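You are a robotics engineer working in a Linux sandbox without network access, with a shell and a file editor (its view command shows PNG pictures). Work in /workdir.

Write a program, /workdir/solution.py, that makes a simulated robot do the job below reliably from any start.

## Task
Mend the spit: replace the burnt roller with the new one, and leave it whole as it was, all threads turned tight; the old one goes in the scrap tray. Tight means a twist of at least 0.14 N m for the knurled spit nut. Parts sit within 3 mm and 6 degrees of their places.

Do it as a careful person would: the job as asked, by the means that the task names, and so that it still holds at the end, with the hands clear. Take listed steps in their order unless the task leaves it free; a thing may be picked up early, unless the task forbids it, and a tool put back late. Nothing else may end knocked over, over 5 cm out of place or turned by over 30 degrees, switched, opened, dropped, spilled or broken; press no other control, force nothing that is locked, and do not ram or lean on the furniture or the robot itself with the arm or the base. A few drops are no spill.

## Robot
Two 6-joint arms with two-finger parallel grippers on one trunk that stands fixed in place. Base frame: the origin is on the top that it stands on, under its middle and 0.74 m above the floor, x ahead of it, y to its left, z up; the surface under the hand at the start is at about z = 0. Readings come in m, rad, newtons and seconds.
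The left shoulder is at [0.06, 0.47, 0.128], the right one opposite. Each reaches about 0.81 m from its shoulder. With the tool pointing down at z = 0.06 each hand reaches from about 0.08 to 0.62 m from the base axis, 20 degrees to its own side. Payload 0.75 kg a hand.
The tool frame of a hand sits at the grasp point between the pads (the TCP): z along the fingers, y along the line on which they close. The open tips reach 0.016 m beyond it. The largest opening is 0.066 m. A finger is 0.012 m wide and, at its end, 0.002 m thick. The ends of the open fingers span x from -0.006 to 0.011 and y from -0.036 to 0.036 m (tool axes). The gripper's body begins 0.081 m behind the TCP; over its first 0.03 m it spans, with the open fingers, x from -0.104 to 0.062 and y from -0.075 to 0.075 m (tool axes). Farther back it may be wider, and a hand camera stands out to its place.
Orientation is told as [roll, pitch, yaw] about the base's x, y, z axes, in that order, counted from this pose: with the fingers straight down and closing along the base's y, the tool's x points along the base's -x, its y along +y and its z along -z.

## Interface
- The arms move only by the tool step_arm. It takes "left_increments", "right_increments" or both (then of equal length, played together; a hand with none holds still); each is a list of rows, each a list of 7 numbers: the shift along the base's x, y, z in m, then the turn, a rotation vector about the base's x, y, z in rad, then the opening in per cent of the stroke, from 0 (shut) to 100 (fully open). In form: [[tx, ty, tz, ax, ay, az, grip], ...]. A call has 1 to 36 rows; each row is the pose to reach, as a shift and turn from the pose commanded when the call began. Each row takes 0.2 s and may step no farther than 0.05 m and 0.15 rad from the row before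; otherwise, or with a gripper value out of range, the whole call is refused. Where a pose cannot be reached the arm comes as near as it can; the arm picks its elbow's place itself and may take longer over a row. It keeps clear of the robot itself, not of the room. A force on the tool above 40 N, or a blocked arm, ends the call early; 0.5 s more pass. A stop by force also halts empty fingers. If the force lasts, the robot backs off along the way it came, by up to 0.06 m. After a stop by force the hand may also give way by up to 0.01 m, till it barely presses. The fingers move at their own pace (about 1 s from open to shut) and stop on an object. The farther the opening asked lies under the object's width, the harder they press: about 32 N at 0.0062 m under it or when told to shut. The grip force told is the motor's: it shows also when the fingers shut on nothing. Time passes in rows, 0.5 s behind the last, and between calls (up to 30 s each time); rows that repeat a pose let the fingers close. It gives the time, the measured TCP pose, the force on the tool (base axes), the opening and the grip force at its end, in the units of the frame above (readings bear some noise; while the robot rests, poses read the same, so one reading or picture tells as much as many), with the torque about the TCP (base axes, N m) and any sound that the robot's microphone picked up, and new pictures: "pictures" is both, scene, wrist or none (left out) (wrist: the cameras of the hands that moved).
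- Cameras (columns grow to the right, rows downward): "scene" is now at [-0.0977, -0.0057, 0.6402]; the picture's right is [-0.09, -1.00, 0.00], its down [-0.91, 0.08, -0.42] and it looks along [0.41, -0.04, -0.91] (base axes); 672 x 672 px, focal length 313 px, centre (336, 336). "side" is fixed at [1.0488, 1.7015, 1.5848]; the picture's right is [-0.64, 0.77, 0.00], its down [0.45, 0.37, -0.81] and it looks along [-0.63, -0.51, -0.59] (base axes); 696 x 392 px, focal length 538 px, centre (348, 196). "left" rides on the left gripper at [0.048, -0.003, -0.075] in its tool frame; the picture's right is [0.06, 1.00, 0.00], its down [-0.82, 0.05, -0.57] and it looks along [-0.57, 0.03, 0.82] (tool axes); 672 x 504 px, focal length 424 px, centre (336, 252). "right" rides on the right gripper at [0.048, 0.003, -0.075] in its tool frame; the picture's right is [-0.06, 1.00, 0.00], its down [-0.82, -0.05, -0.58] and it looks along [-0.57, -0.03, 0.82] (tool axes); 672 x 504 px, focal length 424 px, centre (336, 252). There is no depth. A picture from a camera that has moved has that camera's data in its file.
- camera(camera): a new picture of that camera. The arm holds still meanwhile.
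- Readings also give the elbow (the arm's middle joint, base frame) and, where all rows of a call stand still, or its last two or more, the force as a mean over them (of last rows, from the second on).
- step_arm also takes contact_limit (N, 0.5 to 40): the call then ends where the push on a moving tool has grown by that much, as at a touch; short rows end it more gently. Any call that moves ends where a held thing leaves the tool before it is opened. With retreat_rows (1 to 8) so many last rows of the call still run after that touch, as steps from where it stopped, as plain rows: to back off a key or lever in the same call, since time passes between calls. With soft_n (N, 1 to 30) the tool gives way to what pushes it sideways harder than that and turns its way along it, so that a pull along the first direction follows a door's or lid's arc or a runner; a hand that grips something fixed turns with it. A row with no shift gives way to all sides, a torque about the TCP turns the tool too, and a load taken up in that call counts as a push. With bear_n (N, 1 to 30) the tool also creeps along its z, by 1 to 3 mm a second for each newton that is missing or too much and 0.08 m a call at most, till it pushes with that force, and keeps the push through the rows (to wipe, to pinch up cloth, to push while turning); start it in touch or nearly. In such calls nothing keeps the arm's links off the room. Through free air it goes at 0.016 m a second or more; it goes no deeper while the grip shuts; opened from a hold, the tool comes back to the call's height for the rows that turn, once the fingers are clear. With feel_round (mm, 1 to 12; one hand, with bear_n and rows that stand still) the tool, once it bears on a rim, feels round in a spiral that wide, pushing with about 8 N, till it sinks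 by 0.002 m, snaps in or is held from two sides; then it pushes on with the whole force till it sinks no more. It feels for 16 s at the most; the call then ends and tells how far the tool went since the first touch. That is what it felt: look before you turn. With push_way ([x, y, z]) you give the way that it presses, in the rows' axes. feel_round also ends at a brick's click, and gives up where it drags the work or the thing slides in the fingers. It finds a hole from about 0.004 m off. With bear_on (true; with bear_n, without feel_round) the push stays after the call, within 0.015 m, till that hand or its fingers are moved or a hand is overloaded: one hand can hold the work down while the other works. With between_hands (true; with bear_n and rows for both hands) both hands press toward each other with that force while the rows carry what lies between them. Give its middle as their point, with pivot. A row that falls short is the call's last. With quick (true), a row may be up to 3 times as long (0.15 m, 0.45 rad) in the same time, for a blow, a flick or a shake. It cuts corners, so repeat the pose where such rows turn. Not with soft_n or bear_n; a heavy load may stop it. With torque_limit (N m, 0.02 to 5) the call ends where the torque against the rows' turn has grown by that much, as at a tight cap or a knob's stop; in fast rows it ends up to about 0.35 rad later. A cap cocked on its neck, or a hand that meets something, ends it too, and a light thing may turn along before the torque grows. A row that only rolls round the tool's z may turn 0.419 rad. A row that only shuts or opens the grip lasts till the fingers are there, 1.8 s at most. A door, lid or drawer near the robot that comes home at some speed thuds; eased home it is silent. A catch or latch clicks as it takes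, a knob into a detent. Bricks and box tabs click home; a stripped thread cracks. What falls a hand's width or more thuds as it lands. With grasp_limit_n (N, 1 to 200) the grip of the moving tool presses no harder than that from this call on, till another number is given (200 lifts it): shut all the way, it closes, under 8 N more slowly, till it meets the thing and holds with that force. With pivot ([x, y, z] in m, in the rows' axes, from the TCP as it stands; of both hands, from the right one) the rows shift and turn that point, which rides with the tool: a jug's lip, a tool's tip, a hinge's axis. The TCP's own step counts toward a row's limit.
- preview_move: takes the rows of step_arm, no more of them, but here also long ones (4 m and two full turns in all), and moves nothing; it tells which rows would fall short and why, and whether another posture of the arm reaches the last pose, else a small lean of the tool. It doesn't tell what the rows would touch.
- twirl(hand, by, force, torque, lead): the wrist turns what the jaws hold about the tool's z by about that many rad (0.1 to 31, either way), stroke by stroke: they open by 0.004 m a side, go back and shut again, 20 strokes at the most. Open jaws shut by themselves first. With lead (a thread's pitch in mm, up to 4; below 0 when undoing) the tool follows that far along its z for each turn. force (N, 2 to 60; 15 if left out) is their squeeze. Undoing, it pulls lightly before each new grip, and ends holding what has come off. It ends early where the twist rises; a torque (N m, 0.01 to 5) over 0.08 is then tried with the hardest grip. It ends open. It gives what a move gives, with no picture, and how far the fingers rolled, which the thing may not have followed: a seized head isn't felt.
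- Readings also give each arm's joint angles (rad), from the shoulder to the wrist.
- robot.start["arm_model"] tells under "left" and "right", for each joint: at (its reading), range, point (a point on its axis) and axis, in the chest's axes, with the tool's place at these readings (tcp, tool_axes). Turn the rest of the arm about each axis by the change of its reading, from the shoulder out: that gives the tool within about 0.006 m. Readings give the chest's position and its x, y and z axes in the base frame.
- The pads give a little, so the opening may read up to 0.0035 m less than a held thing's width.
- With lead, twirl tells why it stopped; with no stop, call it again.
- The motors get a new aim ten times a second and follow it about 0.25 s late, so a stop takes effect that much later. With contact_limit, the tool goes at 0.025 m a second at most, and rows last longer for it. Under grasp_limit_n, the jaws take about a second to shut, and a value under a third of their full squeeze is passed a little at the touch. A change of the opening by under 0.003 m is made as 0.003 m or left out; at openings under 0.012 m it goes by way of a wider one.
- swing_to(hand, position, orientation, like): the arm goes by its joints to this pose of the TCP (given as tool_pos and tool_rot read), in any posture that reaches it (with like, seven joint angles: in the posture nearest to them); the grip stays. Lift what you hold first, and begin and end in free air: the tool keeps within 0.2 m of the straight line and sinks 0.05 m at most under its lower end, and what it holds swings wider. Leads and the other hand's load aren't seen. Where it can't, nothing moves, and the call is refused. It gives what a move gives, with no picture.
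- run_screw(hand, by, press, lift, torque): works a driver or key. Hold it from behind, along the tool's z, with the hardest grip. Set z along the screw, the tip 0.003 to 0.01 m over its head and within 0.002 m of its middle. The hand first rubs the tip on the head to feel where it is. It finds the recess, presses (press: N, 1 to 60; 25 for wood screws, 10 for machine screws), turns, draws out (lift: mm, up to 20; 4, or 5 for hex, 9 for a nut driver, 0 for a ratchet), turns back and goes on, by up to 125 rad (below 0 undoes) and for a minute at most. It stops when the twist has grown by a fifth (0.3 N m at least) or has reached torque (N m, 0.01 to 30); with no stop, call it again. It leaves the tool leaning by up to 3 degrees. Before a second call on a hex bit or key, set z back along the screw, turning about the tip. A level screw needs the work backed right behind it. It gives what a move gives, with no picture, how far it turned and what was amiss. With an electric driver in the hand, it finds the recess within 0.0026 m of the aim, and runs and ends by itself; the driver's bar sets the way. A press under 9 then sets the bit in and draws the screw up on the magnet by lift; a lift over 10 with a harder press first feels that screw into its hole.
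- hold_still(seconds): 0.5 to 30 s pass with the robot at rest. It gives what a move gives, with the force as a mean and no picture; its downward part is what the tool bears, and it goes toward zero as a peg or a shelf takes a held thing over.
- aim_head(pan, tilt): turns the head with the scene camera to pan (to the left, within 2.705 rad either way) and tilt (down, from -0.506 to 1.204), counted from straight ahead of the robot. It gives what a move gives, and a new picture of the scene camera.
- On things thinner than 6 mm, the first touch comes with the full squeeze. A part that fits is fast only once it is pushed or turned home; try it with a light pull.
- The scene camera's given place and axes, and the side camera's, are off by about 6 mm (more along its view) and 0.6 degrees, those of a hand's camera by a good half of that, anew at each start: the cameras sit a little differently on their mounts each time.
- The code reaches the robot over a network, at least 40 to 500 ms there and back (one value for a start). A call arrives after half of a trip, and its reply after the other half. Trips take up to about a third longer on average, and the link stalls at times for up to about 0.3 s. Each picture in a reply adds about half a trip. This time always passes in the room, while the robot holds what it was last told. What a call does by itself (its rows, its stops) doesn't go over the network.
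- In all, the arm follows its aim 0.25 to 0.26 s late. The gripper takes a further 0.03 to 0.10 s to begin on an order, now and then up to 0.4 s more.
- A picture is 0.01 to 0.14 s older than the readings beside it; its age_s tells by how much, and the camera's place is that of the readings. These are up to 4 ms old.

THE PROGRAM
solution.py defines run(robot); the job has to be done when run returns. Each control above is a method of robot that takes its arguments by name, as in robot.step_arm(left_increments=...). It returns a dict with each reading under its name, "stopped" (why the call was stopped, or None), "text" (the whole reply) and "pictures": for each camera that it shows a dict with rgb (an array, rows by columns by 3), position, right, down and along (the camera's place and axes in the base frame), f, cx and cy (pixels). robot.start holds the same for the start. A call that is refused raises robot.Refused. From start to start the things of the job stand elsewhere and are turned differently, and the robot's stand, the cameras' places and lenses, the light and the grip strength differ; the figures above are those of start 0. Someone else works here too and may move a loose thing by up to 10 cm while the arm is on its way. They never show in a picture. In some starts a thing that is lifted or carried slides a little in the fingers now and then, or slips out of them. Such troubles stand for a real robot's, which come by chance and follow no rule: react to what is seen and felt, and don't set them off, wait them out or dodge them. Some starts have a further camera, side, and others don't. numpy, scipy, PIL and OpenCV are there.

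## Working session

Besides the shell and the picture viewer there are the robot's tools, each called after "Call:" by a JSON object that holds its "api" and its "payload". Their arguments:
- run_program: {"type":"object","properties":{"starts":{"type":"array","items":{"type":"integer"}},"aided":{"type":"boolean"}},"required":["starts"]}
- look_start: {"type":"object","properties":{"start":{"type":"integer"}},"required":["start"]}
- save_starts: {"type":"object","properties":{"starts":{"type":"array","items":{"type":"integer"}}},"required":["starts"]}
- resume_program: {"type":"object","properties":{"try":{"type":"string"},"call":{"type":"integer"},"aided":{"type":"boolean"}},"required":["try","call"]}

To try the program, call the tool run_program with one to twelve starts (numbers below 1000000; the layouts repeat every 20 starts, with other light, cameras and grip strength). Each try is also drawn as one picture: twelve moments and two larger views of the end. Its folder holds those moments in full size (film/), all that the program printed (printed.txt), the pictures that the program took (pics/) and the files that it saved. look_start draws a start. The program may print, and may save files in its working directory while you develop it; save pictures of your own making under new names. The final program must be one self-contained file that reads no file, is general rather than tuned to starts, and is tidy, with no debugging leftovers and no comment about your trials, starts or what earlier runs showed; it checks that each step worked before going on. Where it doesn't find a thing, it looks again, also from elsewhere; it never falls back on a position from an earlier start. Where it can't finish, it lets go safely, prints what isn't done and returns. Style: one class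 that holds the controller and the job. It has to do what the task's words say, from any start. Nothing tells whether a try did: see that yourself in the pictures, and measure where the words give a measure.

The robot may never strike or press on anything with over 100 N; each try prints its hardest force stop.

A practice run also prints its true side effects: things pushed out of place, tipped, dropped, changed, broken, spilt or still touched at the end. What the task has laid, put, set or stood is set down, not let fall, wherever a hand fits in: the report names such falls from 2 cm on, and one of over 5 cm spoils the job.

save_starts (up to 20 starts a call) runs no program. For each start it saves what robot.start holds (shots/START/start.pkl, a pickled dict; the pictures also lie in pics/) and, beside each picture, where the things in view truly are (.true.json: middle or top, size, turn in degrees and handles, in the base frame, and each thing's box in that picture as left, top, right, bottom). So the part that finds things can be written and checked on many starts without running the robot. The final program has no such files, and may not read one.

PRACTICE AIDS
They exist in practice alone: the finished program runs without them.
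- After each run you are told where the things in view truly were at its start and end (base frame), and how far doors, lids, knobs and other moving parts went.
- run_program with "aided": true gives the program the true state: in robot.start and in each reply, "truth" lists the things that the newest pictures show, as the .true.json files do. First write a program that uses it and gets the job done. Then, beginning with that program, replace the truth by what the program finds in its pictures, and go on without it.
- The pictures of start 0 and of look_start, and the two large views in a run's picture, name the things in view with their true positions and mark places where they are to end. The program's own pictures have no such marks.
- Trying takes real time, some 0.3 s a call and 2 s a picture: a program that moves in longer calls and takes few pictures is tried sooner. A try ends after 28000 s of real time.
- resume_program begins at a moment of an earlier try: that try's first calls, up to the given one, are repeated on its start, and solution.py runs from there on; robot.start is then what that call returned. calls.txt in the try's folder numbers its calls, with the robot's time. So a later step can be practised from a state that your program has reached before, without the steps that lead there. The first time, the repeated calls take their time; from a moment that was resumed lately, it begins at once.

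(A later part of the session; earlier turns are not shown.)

View /workdir/v/a.png

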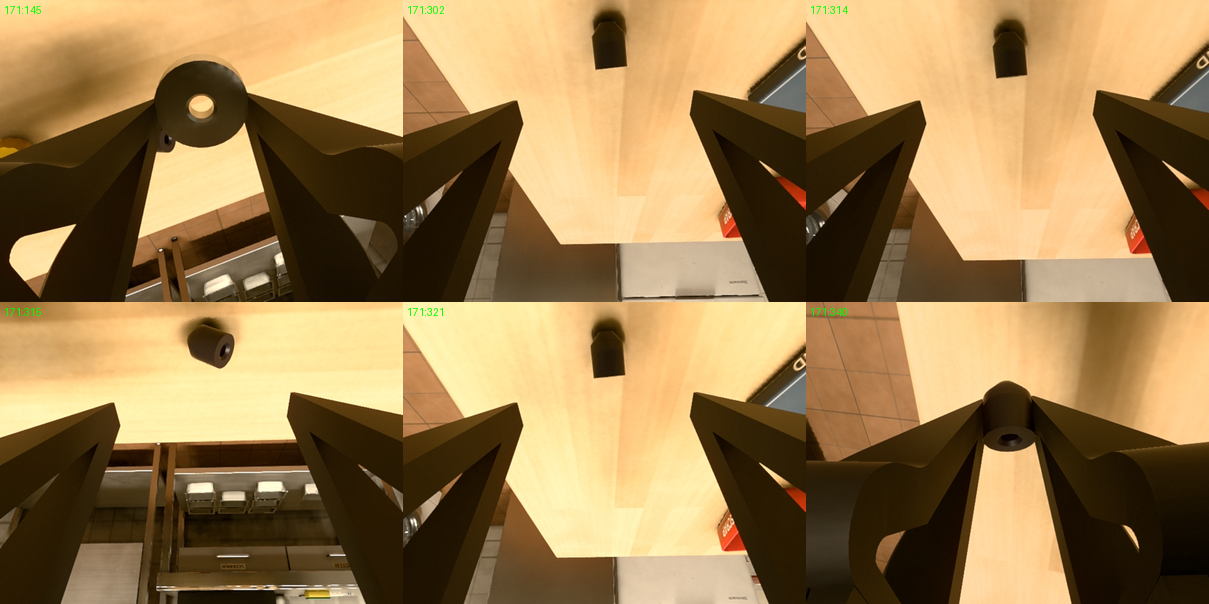

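```bash
cd /workdir && wc -l src/*.py && cat src/a_geo.py src/b_vis.py
```

```text
  125 src/a_geo.py
  244 src/b_vis.py
  235 src/b_wfind.py
  126 src/b_xplan.py
  163 src/c_arm.py
  565 src/d_job.py
 1458 total
"""Mend the cone spit: swap its burnt roller for the new one and put it together again."""
from types import SimpleNamespace as Record

import cv2
import numpy as np
from scipy import ndimage
from scipy.optimize import least_squares
from scipy.spatial.transform import Rotation

UP = np.array([0.0, 0.0, 1.0])
TOOL_DOWN = np.diag([-1.0, 1.0, -1.0])
STROKE = 0.066
PAD = np.array([0.0035, 0.0, 0.009])  # middle of the pads in tool axes
FRICTION = np.array([3.0, 16.0, 10.5, 3.6, 5.4, 2.7]) * 1e-3  # rad by which each joint trails its aim
JOINT_RANGE = np.array([[-1.325, -1.0, 0.62, -1.3, -1.7, -2.95], [1.05, 1.15, 2.7, 1.3, 2.14, 2.95]])  # as of the left arm


# ---------------------------------------------------------------- geometry

def turn(vector):
    return cv2.Rodrigues(np.asarray(vector, float))[0]


def turn_of(matrix):
    return Rotation.from_matrix(matrix).as_rotvec()


def about_y(angle):
    c, s = np.cos(angle), np.sin(angle)
    return np.array([[c, 0, s], [0, 1, 0], [-s, 0, c]])


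def about_z(angle):
    c, s = np.cos(angle), np.sin(angle)
    return np.array([[c, -s, 0], [s, c, 0], [0, 0, 1]])


def wrap(angle, period=2 * np.pi):
    return (angle + period / 2) % period - period / 2


def norm(vector):
    return np.linalg.norm(vector, axis=-1)


def unit(vector):
    return vector / np.maximum(norm(vector)[..., None], 1e-12)


def bearing(vector):
    return np.arctan2(vector[1], vector[0])


def flat(point):
    return np.array([point[0], point[1], 0.0])


def swing(way, goal):
    """The shortest turn that brings one direction onto another."""
    across = np.cross(way, goal)
    return turn(unit(across) * np.arctan2(norm(across), way @ goal))


def attitude(yaw, lean=0.0):
    """Tool axes with the fingers down, leaning towards yaw and closing level, across it."""
    return about_z(yaw) @ about_y(-lean) @ TOOL_DOWN


def forward(arm, q):
    """Tool place and axes at the joint angles q."""
    waist = about_z(q[0])
    fore = waist @ about_y(q[1] + q[2])
    axes = fore @ about_z(q[3]) @ about_y(q[4]) @ about_z(q[5])
    upper = waist @ about_y(q[1] + arm.kink)
    return arm.shoulder + arm.upper * upper[:, 2] + arm.fore * fore[:, 2] + arm.hand * axes[:, 2], axes


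def inverse(arm, place, axes, near=np.zeros(6)):
    """Joint angles for a tool pose, with the wrist's posture nearest to near."""
    wrist = place - arm.hand * axes[:, 2] - arm.shoulder
    span = min(norm(wrist), arm.upper + arm.fore - 1e-9)
    slope = np.arctan2(np.hypot(wrist[0], wrist[1]), wrist[2])
    upper = slope - np.arccos(np.clip((span**2 + arm.upper**2 - arm.fore**2) / (2 * span * arm.upper), -1, 1))
    fore = slope + np.arccos(np.clip((span**2 + arm.fore**2 - arm.upper**2) / (2 * span * arm.fore), -1, 1))
    waist = bearing(wrist)
    rest = (about_z(waist) @ about_y(fore)).T @ axes
    twist = near[3] + wrap(bearing(rest[:, 2]) - near[3], np.pi)
    rest = about_z(-twist) @ rest
    roll = near[5] + wrap(np.arctan2(rest[1, 0], rest[1, 1]) - near[5])
    return np.array([waist, upper - arm.kink, fore - upper + arm.kink, twist, np.arctan2(rest[0, 2], rest[2, 2]), roll])


def sag(arm, q):
    """Steady part of the difference between the joints' aim and their angles."""
    lever = arm.fore * np.sin(q[1] + q[2]) + arm.upper * np.sin(q[1] + arm.kink)
    return arm.bias + [0, -0.045 * lever, -0.003, 0, 0, 0]


def within_reach(arm, q, margin=0.0):
    reading = (q - arm.offset) * [arm.side, 1, 1, 1, 1, 1]
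    spare = np.minimum(reading - JOINT_RANGE[0], JOINT_RANGE[1] - reading) / [1, 1, 3, 1, 1, 1]
    return spare.min() > margin and abs(reading[4]) > 0.3


def make_arm(start, name):
    model, chest = start["arm_model"][name], np.array(start["chest position"])
    point, at = np.array(model["point"]), model["at"]
    upper = point[3] - point[1]
    along = upper @ np.cross(model["axis"][1], UP)
    arm = Record(name=name, side=1 if name == "left" else -1, shoulder=point[1] + chest, upper=norm(upper),
                 fore=norm(point[5] - point[3]), hand=norm(model["tcp"] - point[5]),
                 kink=np.arctan2(along, upper[2]) - at[1], bias=np.zeros(6), offset=np.zeros(6), mount=np.zeros(6),
                 grip=100.0, held=None, way_out=None, adrift=True)
    place, axes = tool_reading(start, name)
    picture = start["pictures"][name]
    eye_axes = Rotation.from_matrix(np.array([picture["right"], picture["down"], picture["along"]]).T).as_matrix()
    arm.eye, arm.eye_axes, arm.aim = (picture["position"] - place) @ axes, axes.T @ eye_axes, (place, axes)
    arm.focal, arm.centre, arm.size = picture["f"], np.array([picture["cx"], picture["cy"]]) - 0.5, picture["rgb"].shape[:2]
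    return arm


def tool_reading(reply, name):
    return np.array(reply[name + "_tool_pos"]), Rotation.from_euler("xyz", reply[name + "_tool_rot"]).as_matrix() @ TOOL_DOWN


# ---------------------------------------------------------------- shapes

def shape_of(cones=(), rims=(), lines=(), screens=()):
    """Cones are (low z, high z, low radius, high radius), rims (radius, z); screens only hide edges."""
    return Record(cones=list(cones), rims=list(rims), lines=[np.array(line) for line in lines], screens=list(screens))


def part_of(colour, cones, rims, seat, tips):
    """A part's shape from its foot up, its foot's height on the spit, and how far above the foot the fingertips go."""
    _, _, radius, top_radius = max(cones, key=lambda cone: cone[1] - cone[0])
    return Record(colour=colour, shape=shape_of(cones, rims), height=cones[-1][1], radius=radius,
                  taper=radius - top_radius, seat=seat, tips=tips)


def roller(colour, low, high, seat):
    return part_of(colour, [(0, 0.032, low, high)], [(low, 0), (high, 0.032), (0.0045, 0), (0.0045, 0.032)], seat, 0.014)


PARTS = {
    "large roller": roller("orange", 0.0278, 0.0238, 0.093),
    "burnt roller": roller("dark", 0.0238, 0.0200, 0.125),
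    "new roller": roller("orange", 0.0238, 0.0200, 0.125),
    "small roller": roller("orange", 0.0200, 0.0160, 0.157),
    "disc": part_of("steel", [(0, 0.008, 0.017, 0.017)], [(0.017, 0), (0.017, 0.008), (0.0055, 0.008)], 0.189, 0.0012),
    "nut": part_of("brass", [(0, 0.003, 0.0075, 0.0075), (0.003, 0.014, 0.0137, 0.0137)],
                   [(0.005, 0), (0.0075, 0), (0.0137, 0.003), (0.0137, 0.014), (0.0042, 0.014)], 0.1977, 0.003),
    "cap": part_of("dark", [(0, 0.017, 0.009, 0.009), (0.017, 0.023, 0.009, 0.004)], [(0.009, 0), (0.004, 0.023)],
                   0.213, 0.004),
}
AS_FOUND = ["large roller", "burnt roller", "small roller", "disc", "nut", "cap"]
MENDED = ["large roller", "new roller", "small roller", "disc", "nut", "cap"]
PIN_TIP = 0.226


def spit_shape(stack, lift=0.0, stand=False):
    """The spindle with the named parts on it, the last one raised by lift, from the foot of the stand."""
    cones, rims, top = [(0.090, 0.093, 0.03, 0.03)], [(0.03, 0.093), (0.0278, 0.093)], 0.093
    for name in stack:
        part = PARTS[name]
        foot = part.seat + lift * (name == stack[-1])
        cones += [(low + foot, high + foot, *radii) for low, high, *radii in part.shape.cones]
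        rims += [(radius, z + foot) for radius, z in part.shape.rims if radius > 0.0056 and (z > 0 or name == "disc")]
        top = foot + part.height
    if top < 0.2:
        cones.append((top, 0.21, 0.004, 0.004))
    if "cap" in stack:
        rims.append((0.004, top))
    else:
        cones.append((max(top, 0.212), 0.2245, 0.0025, 0.0025))
    corners = np.array([(1, 1, 0), (-1, 1, 0), (-1, -1, 0), (1, -1, 0)]) * 0.068 + 0.014 * UP
    lines = [(0.95 * a + 0.05 * b, 0.05 * a + 0.95 * b) for a, b in zip(corners, np.roll(corners, 1, 0))]
    return shape_of(cones, rims, lines if stand else (), [(0.014, 0.06, 0.024, 0.021)])


def ring(radius, z, count):
    angle = (np.arange(count) + 0.5) * 2 * np.pi / count
    return np.stack([radius * np.cos(angle), radius * np.sin(angle), np.full(count, z)], 1)


def finger_points(points, width, side):
    return (np.array(points) + [0, width / 2, 0]) * [1, side, 1]


def finger_shape(width):
    edges = [[(0.0075, 0, 0.0162), (-0.001, 0, 0.0165)], [(-0.0035, 0.0006, 0.0113), (-0.020, 0.0051, -0.030)],
             [(0.0083, 0.0048, 0.0126), (0.0135, 0.0188, -0.0164)]]
    return shape_of(lines=[finger_points(edge, width, side) for side in (1, -1) for edge in edges])


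def screened(points, eye, cones):
    """Which of the points a cone hides from the eye."""
    sight = eye - points
    rise = np.where(np.abs(sight[:, 2]) < 1e-9, 1e-9, sight[:, 2])
    hidden = np.zeros(len(points), bool)
    for low, high, low_radius, high_radius in cones:
        ends = (np.array([[low + 1e-4], [high - 1e-4]]) - points[:, 2]) / rise
        first, last = np.maximum(ends.min(0), 0), np.minimum(ends.max(0), 1)
        taper = (high_radius - low_radius) / (high - low)
        radius, growth = low_radius - 2e-4 + taper * (points[:, 2] - low), taper * rise
        a = (sight[:, :2] ** 2).sum(1) - growth**2
        b = (points[:, :2] * sight[:, :2]).sum(1) - radius * growth
        c = (points[:, :2] ** 2).sum(1) - radius**2
        nearest = np.clip(-b / np.where(np.abs(a) < 1e-12, 1e-12, a), first, last)
        hidden |= (first < last) & (np.min([a * t * t + 2 * b * t + c for t in (first, last, nearest)], 0) < 0)
    return hidden


def outline(shape, eye, spacing):
    """Points and directions of the edges that an eye sees, spacing rad apart, in the shape's own axes."""
    points, ways, lines = [], [], list(shape.lines)
    for radius, z in shape.rims:
        count = int(np.clip(2 * np.pi * radius / norm(eye - z * UP) / spacing, 10, 90))
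        points.append(ring(radius, z, count))
        ways.append(np.cross(UP, ring(1, 0, count)))
    for low, high, low_radius, high_radius in shape.cones:
        share = (low_radius + (high_radius - low_radius) * (eye[2] - low) / (high - low)) / max(norm(eye[:2]), 1e-9)
        for side in (1, -1) if abs(share) < 1 else ():
            out = about_z(bearing(eye) + side * np.arccos(share))[:, 0]
            lines.append((low_radius * out + low * UP, high_radius * out + high * UP))
    for a, b in lines:
        count = int(np.clip(norm(np.cross(b - a, unit(eye - a))) / norm(eye - a) / spacing, 1, 36))
        points.append(a + (np.arange(count)[:, None] + 0.5) / count * (b - a))
        ways.append(np.tile(unit(b - a), (count, 1)))
    points, ways = np.concatenate(points), np.concatenate(ways)
    seen = ~screened(points, eye, shape.cones + shape.screens)
    return points[seen], ways[seen]


# ---------------------------------------------------------------- pictures

def view_from(arm, place, axes):
    """The hand's camera at a tool pose, as yet without a picture."""
    return Record(eye=place + axes @ (arm.eye + arm.mount[:3]), axes=axes @ turn(arm.mount[3:]) @ arm.eye_axes,
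                  focal=arm.focal, centre=arm.centre, size=arm.size)


def make_view(arm, picture):
    colours = cv2.GaussianBlur(picture["rgb"].astype(np.float32), (0, 0), 0.8)
    tints = np.log(colours + 8) @ np.float32([[1 / 3, 1, 0], [1 / 3, -1, 1], [1 / 3, 0, -1]])
    view = Record(arm=arm, q=arm.q, lab=cv2.cvtColor(colours / 255, cv2.COLOR_RGB2Lab), tints=tints,
                  free=past_hand(arm))
    view.rgb = picture["rgb"]  # dev
    return place_view(view)


def place_view(view):
    """Put the view's camera where the arm's present calibration has it."""
    vars(view).update(vars(view_from(view.arm, *forward(view.arm, view.q + view.arm.offset))))
    return view


def project(view, points):
    local = (points - view.eye) @ view.axes
    return view.centre + view.focal * local[..., :2] / np.maximum(local[..., 2:], 1e-3)


def rays(view, pixels):
    pixels = np.asarray(pixels, float)
    return unit(np.concatenate([(pixels - view.centre) / view.focal, np.ones_like(pixels[..., :1])], -1) @ view.axes.T)


def sample(image, pixels):
    pixels = pixels.astype(np.float32)
    return cv2.remap(image, pixels[..., 0], pixels[..., 1], cv2.INTER_LINEAR, borderMode=cv2.BORDER_REPLICATE)


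def silhouette(view, shape, origin, axes):
    """Mask of the pixels that a shape's cones cover."""
    mask = np.zeros(view.size, np.uint8)
    for low, high, low_radius, high_radius in shape.cones + shape.screens:
        points = np.concatenate([ring(low_radius, low, 24), ring(high_radius, high, 24)]) @ axes.T + origin
        cv2.fillConvexPoly(mask, cv2.convexHull(np.clip(project(view, points), -5000, 5000).astype(np.int32)), 1)
    return mask


def past_hand(arm, held=None):
    """Mask of the pixels that the hand's own fingers, and a thing held in them, leave free."""
    view = view_from(arm, np.zeros(3), np.eye(3))
    free = np.pad(np.ones(np.subtract(arm.size, 8), np.uint8), 4)
    corners = [(0.0095, -0.001, 0.017), (-0.002, -0.001, 0.017), (-0.036, 0.008, -0.065), (-0.03, 0.3, -0.06),
               (0.0185, 0.3, -0.032), (0.0175, 0.026, -0.032)]
    for side in (1, -1):
        cv2.fillPoly(free, [project(view, finger_points(corners, arm.width, side)).astype(np.int32)], 0)
    if held:
        free[cv2.dilate(silhouette(view, PARTS[held.name].shape, held.origin, held.axes), np.ones((11, 11))) > 0] = 0
    return free


def edges_in(view, shape, origin, axes, gap=5.0):
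    """A shape's visible edge points, their pixels and the edges' normals there."""
    points, ways = outline(shape, (view.eye - origin) @ axes, gap / view.focal)
    places = points @ axes.T + origin
    pixels = project(view, places)
    along = unit(project(view, places + 1e-4 * ways @ axes.T) - pixels)
    return points, pixels, along[:, ::-1] * [1, -1]


def is_free(view, pixels):
    return sample(view.free, pixels[None] if pixels.ndim == 2 else pixels).reshape(pixels.shape[:-1]) > 0


def contrast(view, pixels, normals):
    return norm(sample(view.lab, pixels + 0.75 * normals) - sample(view.lab, pixels - 0.75 * normals)) / 1.5


def nearest_edges(view, pixels, normals, window):
    """Distance along each normal to the likeliest edge within the window, and its contrast."""
    shifts = np.arange(-window, window + 0.1, 0.5)
    strength = contrast(view, pixels[:, None] + shifts[:, None] * normals[:, None], normals[:, None])
    inner = strength[:, 1:-1]
    peak = (inner >= strength[:, :-2]) & (inner > strength[:, 2:])
    score = peak * inner / (inner + 4) * np.exp(-0.5 * (shifts[1:-1] / (0.7 * window)) ** 2)
    rows, best = np.arange(len(pixels)), score.argmax(1) + 1
    before, at, after = (strength[rows, best + step] for step in (-1, 0, 1))
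    fine = np.clip(0.5 * (before - after) / np.minimum(before - 2 * at + after, -1e-6), -0.5, 0.5)
    return shifts[best] + 0.5 * fine, at * (score.max(1) > 0)


def best_shift(view, shape, origin, axes, reach):
    """The shape's origin, moved across the line of sight to where its edges show best."""
    _, pixels, normals = edges_in(view, shape, origin, axes, 7)
    steps = np.arange(-reach, reach + 1, 2.0)
    shifts = np.stack(np.meshgrid(steps, steps), -1).reshape(-1, 1, 2)
    strength = contrast(view, pixels + shifts, normals)
    score = (strength / (strength + 4) * is_free(view, pixels + shifts)).mean(1)
    best = shifts[cv2.GaussianBlur(score.reshape(len(steps), -1), (0, 0), 0.7).argmax(), 0]
    middle = pixels.mean(0)
    distance = norm(origin + axes @ (UP * max([cone[1] for cone in shape.cones], default=0) / 2) - view.eye)
    return origin + (rays(view, middle + best) - rays(view, middle)) * distance


def fit_shape(view, shape, origin, axes, slack, pivot=np.zeros(3), windows=(6, 4, 3, 2, 2), expected=None):
    """Draw a shape onto the picture's edges.

    slack tells how far its pivot may shift along, and it may turn about, the base's axes from the expected pose.
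    The score is the share of its visible edge points that the picture bears out.
    """
    home, home_axes = expected or (origin, axes)
    stiffness = 4 / np.square(slack)
    for window in windows:
        points, pixels, normals = edges_in(view, shape, origin, axes)
        free = is_free(view, pixels)
        if free.sum() < 12:
            return Record(origin=origin, axes=axes, score=0.0, seen=0.0, evidence=0.0)
        points, pixels, normals = points[free], pixels[free], normals[free]
        shift, strength = nearest_edges(view, pixels, normals, window)
        targets = pixels + shift[:, None] * normals
        for _ in range(4):
            places, centre = points @ axes.T + origin, origin + axes @ pivot
            local = (places - view.eye) @ view.axes
            miss = ((targets - project(view, places)) * normals).sum(1)
            depth = -(normals * local[:, :2]).sum(1, keepdims=True) / local[:, 2:]
            pull = view.focal / local[:, 2:] * np.hstack([normals, depth]) @ view.axes.T
            slopes = np.hstack([pull, np.cross(places - centre, pull)])
            weights = strength**2 / (strength**2 + 4) / (1 + (miss / (0.3 * window)) ** 2) ** 2
            back = np.concatenate([home + home_axes @ pivot - centre, turn_of(home_axes @ axes.T)])
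            step = np.linalg.solve(slopes.T * weights @ slopes + np.diag(stiffness),
                                   slopes.T @ (weights * miss) + stiffness * back)
            axes = turn(step[3:]) @ axes
            origin = centre + step[:3] - axes @ pivot
    good = (np.abs(miss) < 1.0) & (strength > 1.5)
    return Record(origin=origin, axes=axes, score=good.mean(), seen=free.mean(), evidence=(good - 0.45).sum(),
                  good=good,  # dev
                  points=points, targets=targets, normals=normals, weights=weights)
```

```bash
cd /workdir && cat src/b_wfind.py src/b_xplan.py src/c_arm.py
```

```text
# ---------------------------------------------------------------- finding things

COLOURS = [  # ranges of brightness, redness and yellowness, as logarithms over those of the table's wood
    ("wood", (-0.35, 0.45), (-0.07, 0.07), (-0.11, 0.2)),
    ("shaded wood", (-0.9, 0.45), (-0.12, 0.1), (-0.11, 0.33)),
    ("white", (-0.1, 1.0), (-0.22, -0.06), (-0.32, -0.11)),
    ("blue", (-1.6, 0.15), (-1.0, -0.14), (-1.0, -0.2)),
    ("red", (-2.2, 0.5), (0.33, 2.0), (-0.4, 0.9)),
    ("red", (-2.2, 1.0), (0.15, 0.33), (-0.4, 0.05)),  # in glare
    ("orange", (-1.25, 0.1), (0.07, 0.32), (0.16, 1.15)),
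    ("brass", (-2.0, 0.3), (-0.05, 0.4), (1.0, 3.0)),
    ("brass", (-0.4, 0.4), (-0.2, 0.09), (0.25, 1.0)),  # in glare
    ("dark", (-4.0, -1.1), (-0.3, 0.45), (-0.5, 1.0)),
    ("steel", (-1.1, 1.0), (-0.25, -0.04), (-0.35, -0.08)),
]
CELL = 0.005
GRID = np.stack(np.meshgrid(np.arange(-0.1, 0.65, CELL), np.arange(-0.62, 0.62, CELL), [0.0], indexing="ij"), -1)[:, :, 0]


def read_off(view, image, points):
    """An image's values where the points show, and whether they show."""
    pixels = project(view, points)
    return sample(image, pixels), is_free(view, pixels) & ((points - view.eye) @ view.axes[:, 2] > 0.03)


def wood_tint(views):
    near = (np.abs(GRID[..., 0] - 0.2) < 0.15) & (np.abs(GRID[..., 1]) < 0.35)
    tints = np.concatenate([tint[seen & near] for tint, seen in (read_off(view, view.tints, GRID) for view in views)])
    tints = tints[(tints[:, 0] > np.percentile(tints[:, 0], 80) - 0.45) & (tints[:, 1] < 0.4)]
    return np.median(tints[np.abs(tints[:, 2] - np.percentile(tints[:, 2], 80)) < 0.1], 0)


def coloured(view, colour):
    masks = [cv2.inRange(view.tints, *(np.transpose(ranges) + view.arm.wood)) for name, *ranges in COLOURS if name == colour]
    return (np.max(masks, 0) & view.free).astype(np.float32)


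def colour_votes(views, colour, height):
    """For each cell of the grid at a height: in how many views it has the colour, and in how many it shows."""
    readings = [read_off(view, coloured(view, colour), GRID + height * UP) for view in views]
    return sum(share * seen for share, seen in readings), sum(seen * 1.0 for _, seen in readings)


def disc_mean(image, radius):
    kernel = cv2.getStructuringElement(cv2.MORPH_ELLIPSE, (2 * round(radius / CELL) + 1,) * 2)
    return cv2.filter2D(image.astype(np.float32), -1, kernel / kernel.sum())


def peaks(image, spacing, least, count):
    """Places on the grid where an image is highest, the best first."""
    image, places = image.copy(), []
    while len(places) < count and image.max() > least:
        places.append(GRID.reshape(-1, 3)[image.argmax()])
        image[norm(GRID - places[-1]) < spacing] = least
    return places


def merit(fit):
    return fit.score * min(1.0, fit.seen / 0.6)


def fit_whole_spit(view, stack, origin, axes, reach):
    shape = spit_shape(stack, stand=True)
    return fit_shape(view, shape, best_shift(view, shape, origin, axes, reach), axes, [0.02] * 3 + [0.06, 0.06, 0.15],
                     0.1 * UP, (9, 6, 4, 3, 2, 2))


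def find_spit(views, stack):
    """The stand's place and turn, from its blue plate under the orange roller."""
    fits = []
    for view in views:
        plate, shown = colour_votes([view], "blue", 0.014)
        roller_side = GRID + 0.026 * unit((view.eye - GRID) * [1, 1, 0]) + 0.109 * UP
        orange = read_off(view, coloured(view, "orange"), roller_side)[0]
        for place in peaks(disc_mean(plate, 0.065) * (0.2 + disc_mean(orange, 0.012)), 0.05, 0.12, 2):
            fits += [fit_whole_spit(view, stack, place, about_z(yaw), 24) for yaw in np.arange(6) * np.pi / 12]
    best = max(fits, key=merit, default=None)
    if best and merit(best) > 0.7:
        return flat(best.origin), about_z(bearing(best.axes[:, 0]))


def fit_spindle(view, stack, origin, axes, lift=0.0):
    """The spindle, which is loose in its stand and may lean a little."""
    shape = spit_shape(stack, lift)
    return fit_shape(view, shape, best_shift(view, shape, origin, axes, 20), axes, [0.004, 0.004, 0.001, 0.04, 0.04, 0.001],
                     0.04 * UP, (8, 6, 4, 3, 2, 2), (origin, axes))


def shows(view, colour, marks):
    """The share of the marks in view that have a colour."""
    share, seen = read_off(view, coloured(view, colour), marks)
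    print("   shows", colour, share[seen].sum() / max(seen.sum(), 1), seen.mean())  # dev
    return share[seen].sum() / max(seen.sum(), 1)


def fit_held(arm, view):
    """The held part in tool axes. It may have slid or swung between the pads."""
    own, held, part = Record(**{**vars(view), **vars(view_from(arm, np.zeros(3), np.eye(3)))}), arm.held, PARTS[arm.held.name]
    pivot = (PAD - held.origin) @ held.axes
    starts = (held.origin, best_shift(own, part.shape, held.origin, held.axes, 30))
    return max((fit_shape(own, part.shape, start, held.axes, [0.003, 0.0005, 0.003, 0.02, 0.1, 0.02], pivot,
                          (8, 6, 4, 3, 2, 2), (held.origin, held.axes)) for start in starts), key=lambda fit: fit.score)


def fit_fingers(arm, views):
    """Match the open fingers' edges, which stay dark while the background changes."""
    light = np.max([view.lab[..., :1] for view in views], 0)
    view = view_from(arm, np.zeros(3), np.eye(3))
    view.lab = np.clip(light / np.percentile(light, 70), 0.35, 0.75) * np.float32([100, 0, 0])
    view.free, shape, home = np.ones(arm.size, np.uint8), finger_shape(STROKE), (np.zeros(3), np.eye(3))
    return fit_shape(view, shape, best_shift(view, shape, *home, 36), np.eye(3), [0.004] * 3 + [0.01] * 3, arm.eye,
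                     (30, 20, 12, 6, 3, 2), home)


def edge_misses(view, fit, origin, axes):
    miss = ((fit.targets - project(view, fit.points @ axes.T + origin)) * fit.normals).sum(1)
    return miss * np.sqrt(fit.weights * 25 / len(miss))


def calibrate(arms, views, stack, origin, axes):
    """Find the arms' joint offsets and camera mounts, and the stand's pose, that agree with all views."""
    fingers = [fit_fingers(arm, [view for view in views if view.arm is arm]) for arm in arms]
    spread = np.tile([0.04] * 6 + [0.003] * 3 + [0.006] * 3, 2)

    def misses(values):
        terms = [values[3:] / spread]
        for arm, fit, own in zip(arms, fingers, values[3:].reshape(2, 12)):
            arm.offset, arm.mount = own[:6].copy(), own[6:].copy()
            terms.append(edge_misses(view_from(arm, np.zeros(3), np.eye(3)), fit, np.zeros(3), np.eye(3)))
        return np.concatenate(terms + [edge_misses(place_view(view), fit, flat(values), about_z(values[2]))
                                       for view, fit in matches])

    values = np.concatenate([origin[:2], [bearing(axes[:, 0])]] + [np.r_[arm.offset, arm.mount] for arm in arms])
    for reach in (90, 10):
        fits = [fit_whole_spit(place_view(view), stack, flat(values), about_z(values[2]), reach) for view in views]
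        matches = [(view, fit) for view, fit in zip(views, fits) if merit(fit) > 0.62]
        values = least_squares(misses, values, loss="soft_l1").x
        misses(values)
    for view in views:
        place_view(view)
    sure = [view.arm for view, fit in matches if norm(edge_misses(view, fit, flat(values), about_z(values[2]))) < 5]
    print("calibrate", len(matches), len(sure), [round(f.score, 2) for f in fingers], values[:3], *[np.degrees(a.offset).round(1) for a in arms])  # dev
    if not all(fit.score > 0.7 and sum(other is arm for other in sure) >= 3 for arm, fit in zip(arms, fingers)):
        raise RuntimeError("the views of the spit don't agree")
    return flat(values), about_z(values[2])


def balls_at(points, radius):
    return np.column_stack([points, np.broadcast_to(radius, len(points))])


def find_tray(views):
    """The middle of the red tray's floor, and balls that fill the tray."""
    red, shown = colour_votes(views, "red", 0.03)
    fit = disc_mean(np.clip((4 * red - 2 * shown) / np.maximum(shown, 1), -2, 1), 0.065)
    print("   tray", fit.max())  # dev
    for peak in peaks(fit, 0, 0.55, 1):
        middle = GRID[(fit > fit.max() - 0.08) & (norm(GRID - peak) < 0.04)].mean(0)
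        cells = ((red > 0.7 * shown) & (norm(GRID - middle) < 0.095))[::2, ::2]
        return Record(floor=middle + 0.004 * UP, balls=balls_at(GRID[::2, ::2][cells] + 0.029 * UP, 0.007))


def map_table(views, stand):
    """How much bare wood there is round each cell, and balls for the leaflet and the head's pole."""
    (wood, shown), (white, _) = (colour_votes(views, colour, 0.0) for colour in ("wood", "white"))
    bare = ndimage.binary_closing((wood > 0.45 * shown) & (wood > 1.5))
    leaflet = ndimage.binary_closing((white > 0.4 * shown) & (wood < 0.5) & (norm(GRID - stand) > 0.1), iterations=4)
    leaflet = ndimage.binary_opening(leaflet, iterations=4)
    rim = GRID[::3, ::3][leaflet[::3, ::3] & ~ndimage.binary_erosion(leaflet[::3, ::3])]
    pole = [(-0.2 * max(z - 0.1, 0), 0, z, 0.055 if z < 0.1 else 0.025) for z in np.arange(0.02, 0.6, 0.03)]
    slope = UP + 0.45 * unit(min(rim - stand, key=norm, default=0 * UP))  # the leaflet leans back
    walls = [balls_at(rim + z * slope, 0.008) for z in np.arange(0.01, 0.27, 0.035)]
    return ndimage.distance_transform_edt(bare) * CELL, np.concatenate([pole] + walls)


def standing(spot):
    return Record(origin=spot, axes=np.eye(3), doubt=0.1)


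def lying(part, spot, yaw):
    """The pose of a part on its side, with its middle above a spot."""
    axes = about_z(yaw) @ about_y(np.pi / 2 + part.taper / part.height)
    return Record(origin=spot + (part.radius - part.taper / 2) * UP - axes[:, 2] * part.height / 2, axes=axes, doubt=1.0)


def middle_of(part, thing):
    return thing.origin + thing.axes[:, 2] * part.height / 2


def resting_poses(part, spot):
    """Poses in which a part may be above a spot: standing, leaning on something, on its side or upside down."""
    turns = [np.eye(3)] + [turn(0.35 * about_z(yaw)[:, 0]) for yaw in np.arange(8) * np.pi / 4]
    turns += [about_y(np.pi)] * (part is not PARTS["disc"])
    middle = spot + (part.height / 2 + 0.004) * UP
    return ([Record(origin=middle - axes[:, 2] * part.height / 2, axes=axes, doubt=1.0) for axes in turns]
            + [lying(part, spot, yaw) for yaw in np.arange(16) * np.pi / 8])


def fit_part(view, part, thing, reach):
    """A loose part near a pose, whose doubt tells how unsure its height and its lean are."""
    slack = [0.02, 0.02, 0.001 + 0.005 * thing.doubt] + [0.12 * thing.doubt] * 3
    return fit_shape(view, part.shape, best_shift(view, part.shape, thing.origin, thing.axes, reach), thing.axes, slack,
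                     UP * part.height / 2, (8, 6, 4, 3, 2, 2), (thing.origin, thing.axes))


def fit_any_way_up(view, part, spot, reach):
    return max((fit_part(view, part, pose, reach) for pose in resting_poses(part, spot)), key=lambda fit: fit.evidence)


def without(view, things):
    """A view in which the given things (shape, origin, axes) are masked."""
    covered = cv2.dilate(np.max([silhouette(view, *thing) for thing in things], 0), np.ones((9, 9)))
    return Record(**{**vars(view), "free": view.free & (covered == 0)})


def find_part(views, part, known, region):
    """The pose of a loose part in a region: a patch of its colour at one place in several views, with its outline."""
    views = [without(view, known) for view in views]
    shares, shown = zip(*(colour_votes([view], part.colour, part.height / 2 + 0.004) for view in views))
    patches = shown * np.array([ndimage.maximum_filter(disc_mean(share, part.radius) - disc_mean(share, 2.5 * part.radius), 3)
                                for share in shares])
    found = []
    for place in peaks(region * patches.sum(0) / (np.sum(shown, 0) + 2), 0.04, 0.1, 5):
        strengths = patches.reshape(len(views), -1)[:, norm(GRID - place).argmin()]
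        fits = [fit_any_way_up(views[index], part, place, 12) for index in np.argsort(-strengths)[:4] if strengths[index] > 0.1]
        best = max(fits, key=lambda fit: fit.evidence)
        merits = [merit(fit) for fit in fits if norm(middle_of(part, fit) - middle_of(part, best)) < 0.025 and merit(fit) > 0.6]
        print("   cand", place, np.sort(strengths)[::-1][:4].round(2), np.round(merits, 2), best.axes[:, 2], round(best.evidence))  # dev
        if len(merits) > 1 and max(merits) > 0.75:
            found.append((sum(merits) + 4 * strengths.max(), best))
    if found:
        best = max(found, key=lambda pair: pair[0])[1]
        return Record(origin=best.origin, axes=best.axes, doubt=1.0)


# ---------------------------------------------------------------- planning

HAND = np.array([[(-0.008, -0.037, -0.015), (0.012, 0.037, 0.016)],  # boxes round the fingers and the body, in tool axes
                 [(-0.03, -0.065, -0.081), (0.02, 0.065, -0.015)],
                 [(-0.104, -0.075, -0.2), (0.068, 0.075, -0.07)]])
TRAVEL_HEIGHT = 0.31
LEANS = np.radians([0, 3, 6, 9, 12, 15, 18, 22])  # of the tool against a part's axis, for work at the spit
TURNING_LEANS = np.radians([-12, 27, -22, 33, -30, 40, -35, 47, -40, 52, -45, 57])  # from which a part can still be stood up
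ANY_LEANS = np.concatenate([LEANS, TURNING_LEANS, np.radians(np.outer(np.arange(65, 160, 7), [-1, 1]).ravel())])


def room(arm, q, balls):
    """How near the hand, its load and the forearm come to any of the balls (middle and radius)."""
    place, axes = forward(arm, q)
    local = (balls[:, :3] - place) @ axes
    gaps = [norm(local - np.clip(local, *box)) for box in HAND]
    if arm.held:
        part = PARTS[arm.held.name]
        gaps.append(norm(local - arm.held.origin - arm.held.axes[:, 2] * part.height / 2) - part.radius - 0.002)
    from_wrist = balls[:, :3] - place + arm.hand * axes[:, 2]
    back = -(about_z(q[0]) @ about_y(q[1] + q[2]))[:, 2]
    gaps.append(norm(from_wrist - np.clip(from_wrist @ back, 0, arm.fore)[:, None] * back) - 0.04)
    body_low = place[2] + (HAND[2] * axes[2]).min(0).sum()
    return min((np.min(gaps, 0) - balls[:, 3]).min(), body_low)


def tip_drop(axes):
    """How far the fingertips reach below the middle of the pads."""
    return 0.007 * abs(axes[2, 2]) + 0.006 * abs(axes[2, 0])


def hold_on(name, lean):
    """Where a part sits in tool axes when the tool leans against the part's own axis."""
    part, tool = PARTS[name], attitude(0, lean)
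    height = part.tips + tip_drop(tool)
    return Record(name=name, origin=PAD - (height if abs(lean) < 2 else part.height - height) * tool[2], axes=tool.T)


def best_pose(arm, hold, origin, axes, away, balls, margin=0.0):
    """The roomiest way to have the hand at a part: joint angles there and away from there, or None."""
    options = []
    for yaw in np.arange(24) * np.pi / 12:
        tool = axes @ about_z(yaw) @ hold.axes.T
        place = origin - tool @ hold.origin
        at, off = inverse(arm, place, tool), inverse(arm, place + away(tool), tool)
        if abs(tool[2, 1]) < 0.4 and within_reach(arm, at, margin) and within_reach(arm, off, margin):
            gap = min(room(arm, at, balls), room(arm, off, balls))
            cost = -40 * min(gap, 0.025) + 0.1 * at[5] ** 2 + at[3] ** 2 + max(0.0, 1 - off[2]) + 10 * tool[2, 1] ** 2
            if gap > 0.002 and place[2] + (HAND[0] * tool[2]).min(0).sum() > -0.006:
                options.append(Record(arm=arm, hold=hold, tool=tool, at=at, off=off, cost=cost))
    return min(options, key=lambda option: option.cost, default=None)


def raised(arm, q):
    """Joint angles with an untwisted forearm that have the tool at travelling height, about above where q has it."""
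    place, axes = forward(arm, q)
    if q[4] < 0:
        high = inverse(arm, flat(place) + TRAVEL_HEIGHT * UP, axes, q)
        return np.array([*high[:3], 0, min(high[4], -0.35), 0])
    if place[2] > TRAVEL_HEIGHT - 0.04:
        return q
    out = np.clip(norm(flat(place - arm.shoulder)), 0.22, 0.46) * about_z(q[0])[:, 0]
    return inverse(arm, flat(arm.shoulder) + out + TRAVEL_HEIGHT * UP, attitude(q[0] - q[5]), q)


def sweep(arm, q, goal):
    """Joint path from q to goal on which the tool's height changes evenly."""
    (here, _), (there, _) = forward(arm, q), forward(arm, goal)
    change = np.abs(goal - q)
    count = int(max(norm(there - here) / 0.035, change[:5].max() / 0.11, (change[5] + change[0]) / 0.33)) + 1
    path = []
    for share in np.arange(1, count + 1) / count:
        angles = q + share * (goal - q)
        place, axes = forward(arm, angles)
        low = here[2] + share * (there[2] - here[2]) - place[2]
        path.append(inverse(arm, place + low * UP, axes, angles) if low > 0.002 and min(q[4], goal[4]) > 0.4 else angles)
    return path


def straight(arm, q, place, axes, step):
    """Joint path on which the tool goes in a line from the angles q to a pose."""
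    here, here_axes = forward(arm, q)
    change = turn_of(axes @ here_axes.T)
    count = int(max(norm(place - here) / step, norm(change) / 0.1)) + 1
    path = [q]
    for share in np.arange(1, count + 1) / count:
        path.append(inverse(arm, here + share * (place - here), turn(share * change) @ here_axes, path[-1]))
    return path[1:]


def overviews(arm, centre, stack_height):
    """Four different postures from which the hand's camera sees a place, and what stands there, past the fingers."""
    chance, free, pool = np.random.default_rng(0), past_hand(arm), []
    marks = centre + np.concatenate([ring(0.085, 0.01, 12), np.linspace(0, stack_height, 8)[:, None] * UP])
    for _ in range(1500):
        eye = centre + chance.uniform([-0.3, -0.35, 0.36], [0.35, 0.35, 0.46])
        sight = unit(centre + 0.4 * stack_height * UP - eye)
        axes = turn(sight * chance.uniform(-0.9, 0.9)) @ attitude(bearing(sight), np.arccos(-sight[2]) - chance.uniform(0.3, 0.55))
        place = eye - axes @ arm.eye
        q = inverse(arm, place, axes)
        if within_reach(arm, q) and min(q[4] - 0.6, q[1] + 0.5, q[2] - 0.8, place[2] - 0.315, eye[0] - 0.08) > 0:
            view = Record(**vars(view_from(arm, place, axes)), free=free)
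            pool += [q] * int(-0.95 < sight[2] < -0.65 and is_free(view, project(view, marks)).mean() > 0.8)
    chosen = [arm.q]
    for _ in range(min(4, len(pool))):
        chosen.append(max(pool, key=lambda q: norm((q - chosen) * [1.5, 1, 1, 1, 1, 0.35]).min()))
    return sorted(chosen[1:], key=lambda q: arm.side * q[5])


def vantage(arm, q, marks, balls):
    """Joint angles near q, with the wrist alone turned, from which most marks show past the hand."""
    free, gap = cv2.erode(past_hand(arm, arm.held), np.ones((17, 17))), min(room(arm, q, balls), 0.03)

    def worth(angles):
        view = Record(**vars(view_from(arm, *forward(arm, angles))), free=free)
        return is_free(view, project(view, marks)).mean() - 0.5 * norm(angles - q)

    steps = np.linspace(-0.3, 0.3, 9)
    options = sorted((q + [0, 0, 0, twist, pitch, 0] for twist in steps for pitch in steps), key=worth, reverse=True)
    return next((angles for angles in options if within_reach(arm, angles) and room(arm, angles, balls) > gap - 0.004), q)


def rim_marks(rims, origin, axes):
    return np.concatenate([ring(radius, z, 8) for radius, z in rims]) @ axes.T + origin


class SpitMender:
    """Controller for the two arms, and the job that they do.

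    A step that doesn't work raises RuntimeError; the hands then back off and the job goes on from what is seen.
    """

    ROLL = 2.9  # rad that the wrist rolls either way
    PITCH = 0.00125 / (2 * np.pi)  # m that the nut rises for each rad
    THREAD = 6.0 * 2 * np.pi  # rad from tight to free

    def __init__(self, robot):
        self.robot = robot
        self.arms = [make_arm(robot.start, name) for name in ("left", "right")]
        self.stack = list(AS_FOUND)  # parts on the spindle, from below
        self.loose = {"new roller": None}  # parts on the table and their poses, None where unknown
        self.last_seen = {}
        self.spindle = self.tray = self.bare = None
        self.fixtures = np.zeros((1, 4))
        self.undone = 0.0  # rad by which the nut is unscrewed
        self.tight, self.snapped, self.spit_in_doubt = True, True, False
        self.take_readings(robot.start)

    # ------------------------------------------------------------ moving the arms

    def take_readings(self, reply):
        self.heard = "".join(line for line in reply["text"].splitlines() if line.startswith("heard"))
        for arm in self.arms:
            arm.reading = reply[arm.name + "_joint angles"]
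            angles = np.delete(arm.reading, 2) * [-arm.side, 1, 1, -arm.side, 1, -arm.side]
            exact = inverse(arm, *tool_reading(reply, arm.name), angles)
            arm.q = exact if np.abs(exact - angles).max() < 0.01 else angles
            arm.width = reply[arm.name + "_gripper_width"]
            if arm.held and arm.width < arm.held.width - 0.008:
                self.lose(arm)

    def lose(self, arm):
        name, arm.held = arm.held.name, None
        self.loose[name], self.last_seen[name] = None, flat(self.pose(arm)[0])
        raise RuntimeError(f"the {name} has left the fingers")

    def anchor(self, arm):
        """Name the arm's resting pose as its aim, which isn't known exactly at the start or after a stop."""
        place, axes = forward(arm, arm.q + sag(arm, arm.q))
        orientation = Rotation.from_matrix(axes @ TOOL_DOWN).as_euler("xyz")
        try:
            reply = self.robot.swing_to(hand=arm.name, position=place.tolist(), orientation=orientation.tolist(), like=arm.reading)
        except self.robot.Refused as refusal:
            print("   anchor refused", refusal)  # dev
            return
        before = arm.q  # dev
        arm.aim, arm.adrift = (place, axes), bool(reply["stopped"])
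        self.take_readings(reply)
        print("   anchor", (arm.q - before) * 1e3)  # dev

    def joints(self, arm):
        return arm.q + arm.offset

    def pose(self, arm):
        return forward(arm, self.joints(arm))

    def place_of(self, arm, point):
        place, axes = self.pose(arm)
        return place + axes @ point

    def other(self, arm):
        return self.arms[arm is self.arms[0]]

    def send(self, arm, aims, grips=None, **options):
        """Play rows that aim at the given tool poses, in the frame of the readings."""
        if arm.adrift:
            self.anchor(arm)
        place, axes = arm.aim
        grips = grips or [arm.grip] * len(aims)
        rows, last = [], np.zeros(3)
        for (aim, aim_axes), grip in zip(aims, grips):
            change = turn_of(aim_axes @ axes.T)
            last = min((change + 2 * np.pi * laps * unit(change) for laps in (-1, 0, 1)), key=lambda way: norm(way - last))
            rows.append([*(aim - place).tolist(), *last.tolist(), float(grip)])
        arm.adrift = True
        reply = self.robot.step_arm(**{arm.name + "_increments": rows}, **options)
        cut_short = bool(reply["stopped"]) or "commanded pose" in reply["text"]
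        arm.grip, arm.aim = grips[-1], tool_reading(reply, arm.name) if cut_short else aims[-1]
        arm.adrift = cut_short or "out of reach" in reply["text"]
        self.take_readings(reply)
        if cut_short and "torque grew" not in reply["text"]:
            raise RuntimeError(f"the {arm.name} arm was stopped: {reply['stopped']}")
        return reply

    def follow(self, arm, path, free=True, look=False):
        """Take the true joint angles along a path, aiming ahead by what friction and weight hold back."""
        q, before, way, aims = arm.q, arm.q, np.zeros(6), []
        for angles in path:
            goal = angles - arm.offset
            moved = np.abs(goal - q) > 6e-4
            way, q = np.where(moved, np.sign(goal - q), way), np.where(moved, goal, q)
            aims.append(forward(arm, goal + sag(arm, goal) + FRICTION * way))
        aims += aims[-1:] * look
        for first in range(0, len(aims), 36):
            pictures = "wrist" if look and first + 36 >= len(aims) else "none"
            reply = self.send(arm, aims[first:first + 36], quick=True, pictures=pictures)
        if free:
            sure = way * (arm.q - before) > 0.004
            arm.bias = np.clip(arm.bias + 0.35 * sure * np.clip(goal - arm.q, -0.01, 0.01), -0.03, 0.03)
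        return self.view(arm, reply) if look else None

    def travel(self, arm, goal, look=False):
        """Go through free air, by way of the travelling height where something is in the way."""
        here, balls = self.joints(arm), self.obstacles(arm)
        need = min(0.035, room(arm, here, balls), room(arm, goal, balls)) - 0.004
        ways = [[], [raised(arm, here)], [raised(arm, goal)], [raised(arm, here), raised(arm, goal)]]
        for stops in ways if here[4] * goal[4] > 0 else ways[-1:]:
            path = [here]
            for stop in stops + [goal]:
                path += sweep(arm, path[-1], stop)
            if min(room(arm, q, balls) for q in path) > need:
                break
        return self.follow(arm, path[1:], look=look)

    def go_home(self, arm):
        home = np.array([0.3, 0.47 * arm.side, 0.35])
        if arm.way_out is None and norm(self.pose(arm)[0] - home) > 0.05:
            self.travel(arm, inverse(arm, home, attitude(0)))

    def bring(self, arm, point, goal, tool, step=0.015, **options):
        """Take a point that rides with the tool in a line to a goal; tells by how much it is off."""
        self.follow(arm, straight(arm, self.joints(arm), goal - tool @ point, tool, step), **options)
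        return self.place_of(arm, point) - goal

    def settle(self, arm, point, goal, tool, across=0.0008, along=0.002):
        """Correct what is left after a move: with the whole arm, or finely with the wrist alone."""
        for _ in range(4):
            place, axes = self.pose(arm)
            miss, wrist = place + axes @ point - goal, place - arm.hand * axes[:, 2]
            print("      miss", miss * 1e3)  # dev
            if abs(miss[2]) > along or norm(miss[:2]) > 0.003:
                self.bring(arm, point, goal, tool)
            elif norm(miss[:2]) > across:
                axes = swing(unit(goal + miss - wrist), unit(goal + miss[2] * UP - wrist)) @ axes
                self.follow(arm, [inverse(arm, wrist + arm.hand * axes[:, 2], axes, self.joints(arm))], free=False)
            else:
                break

    def set_grip(self, arm, opening, force=200):
        """Open or shut the fingers while the arm neither pushes nor pulls."""
        rest = forward(arm, arm.q + sag(arm, arm.q))
        self.send(arm, [rest] * 4, [arm.grip] + [opening] * 3, quick=True, grasp_limit_n=force)

    def roll(self, arm, angle, step, **options):
        """Roll the wrist alone to an angle, starting gently."""
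        (place, axes), change = arm.aim, angle - arm.q[5]
        turns = np.cumsum(np.minimum(0.1 * np.arange(1, 36), step))
        turns = np.append(turns[turns < abs(change)], abs(change))[:36] * np.sign(change)
        return self.send(arm, [(place, axes @ about_z(part)) for part in turns], **options)

    def withdraw(self, arm):
        """Leave the way the hand came, with the fingers open unless they carry a part."""
        if not arm.held and arm.grip < 100:
            self.set_grip(arm, 100)
        if arm.way_out is not None:
            self.bring(arm, np.zeros(3), arm.way_out, self.pose(arm)[1], free=False)
            arm.way_out = None
```

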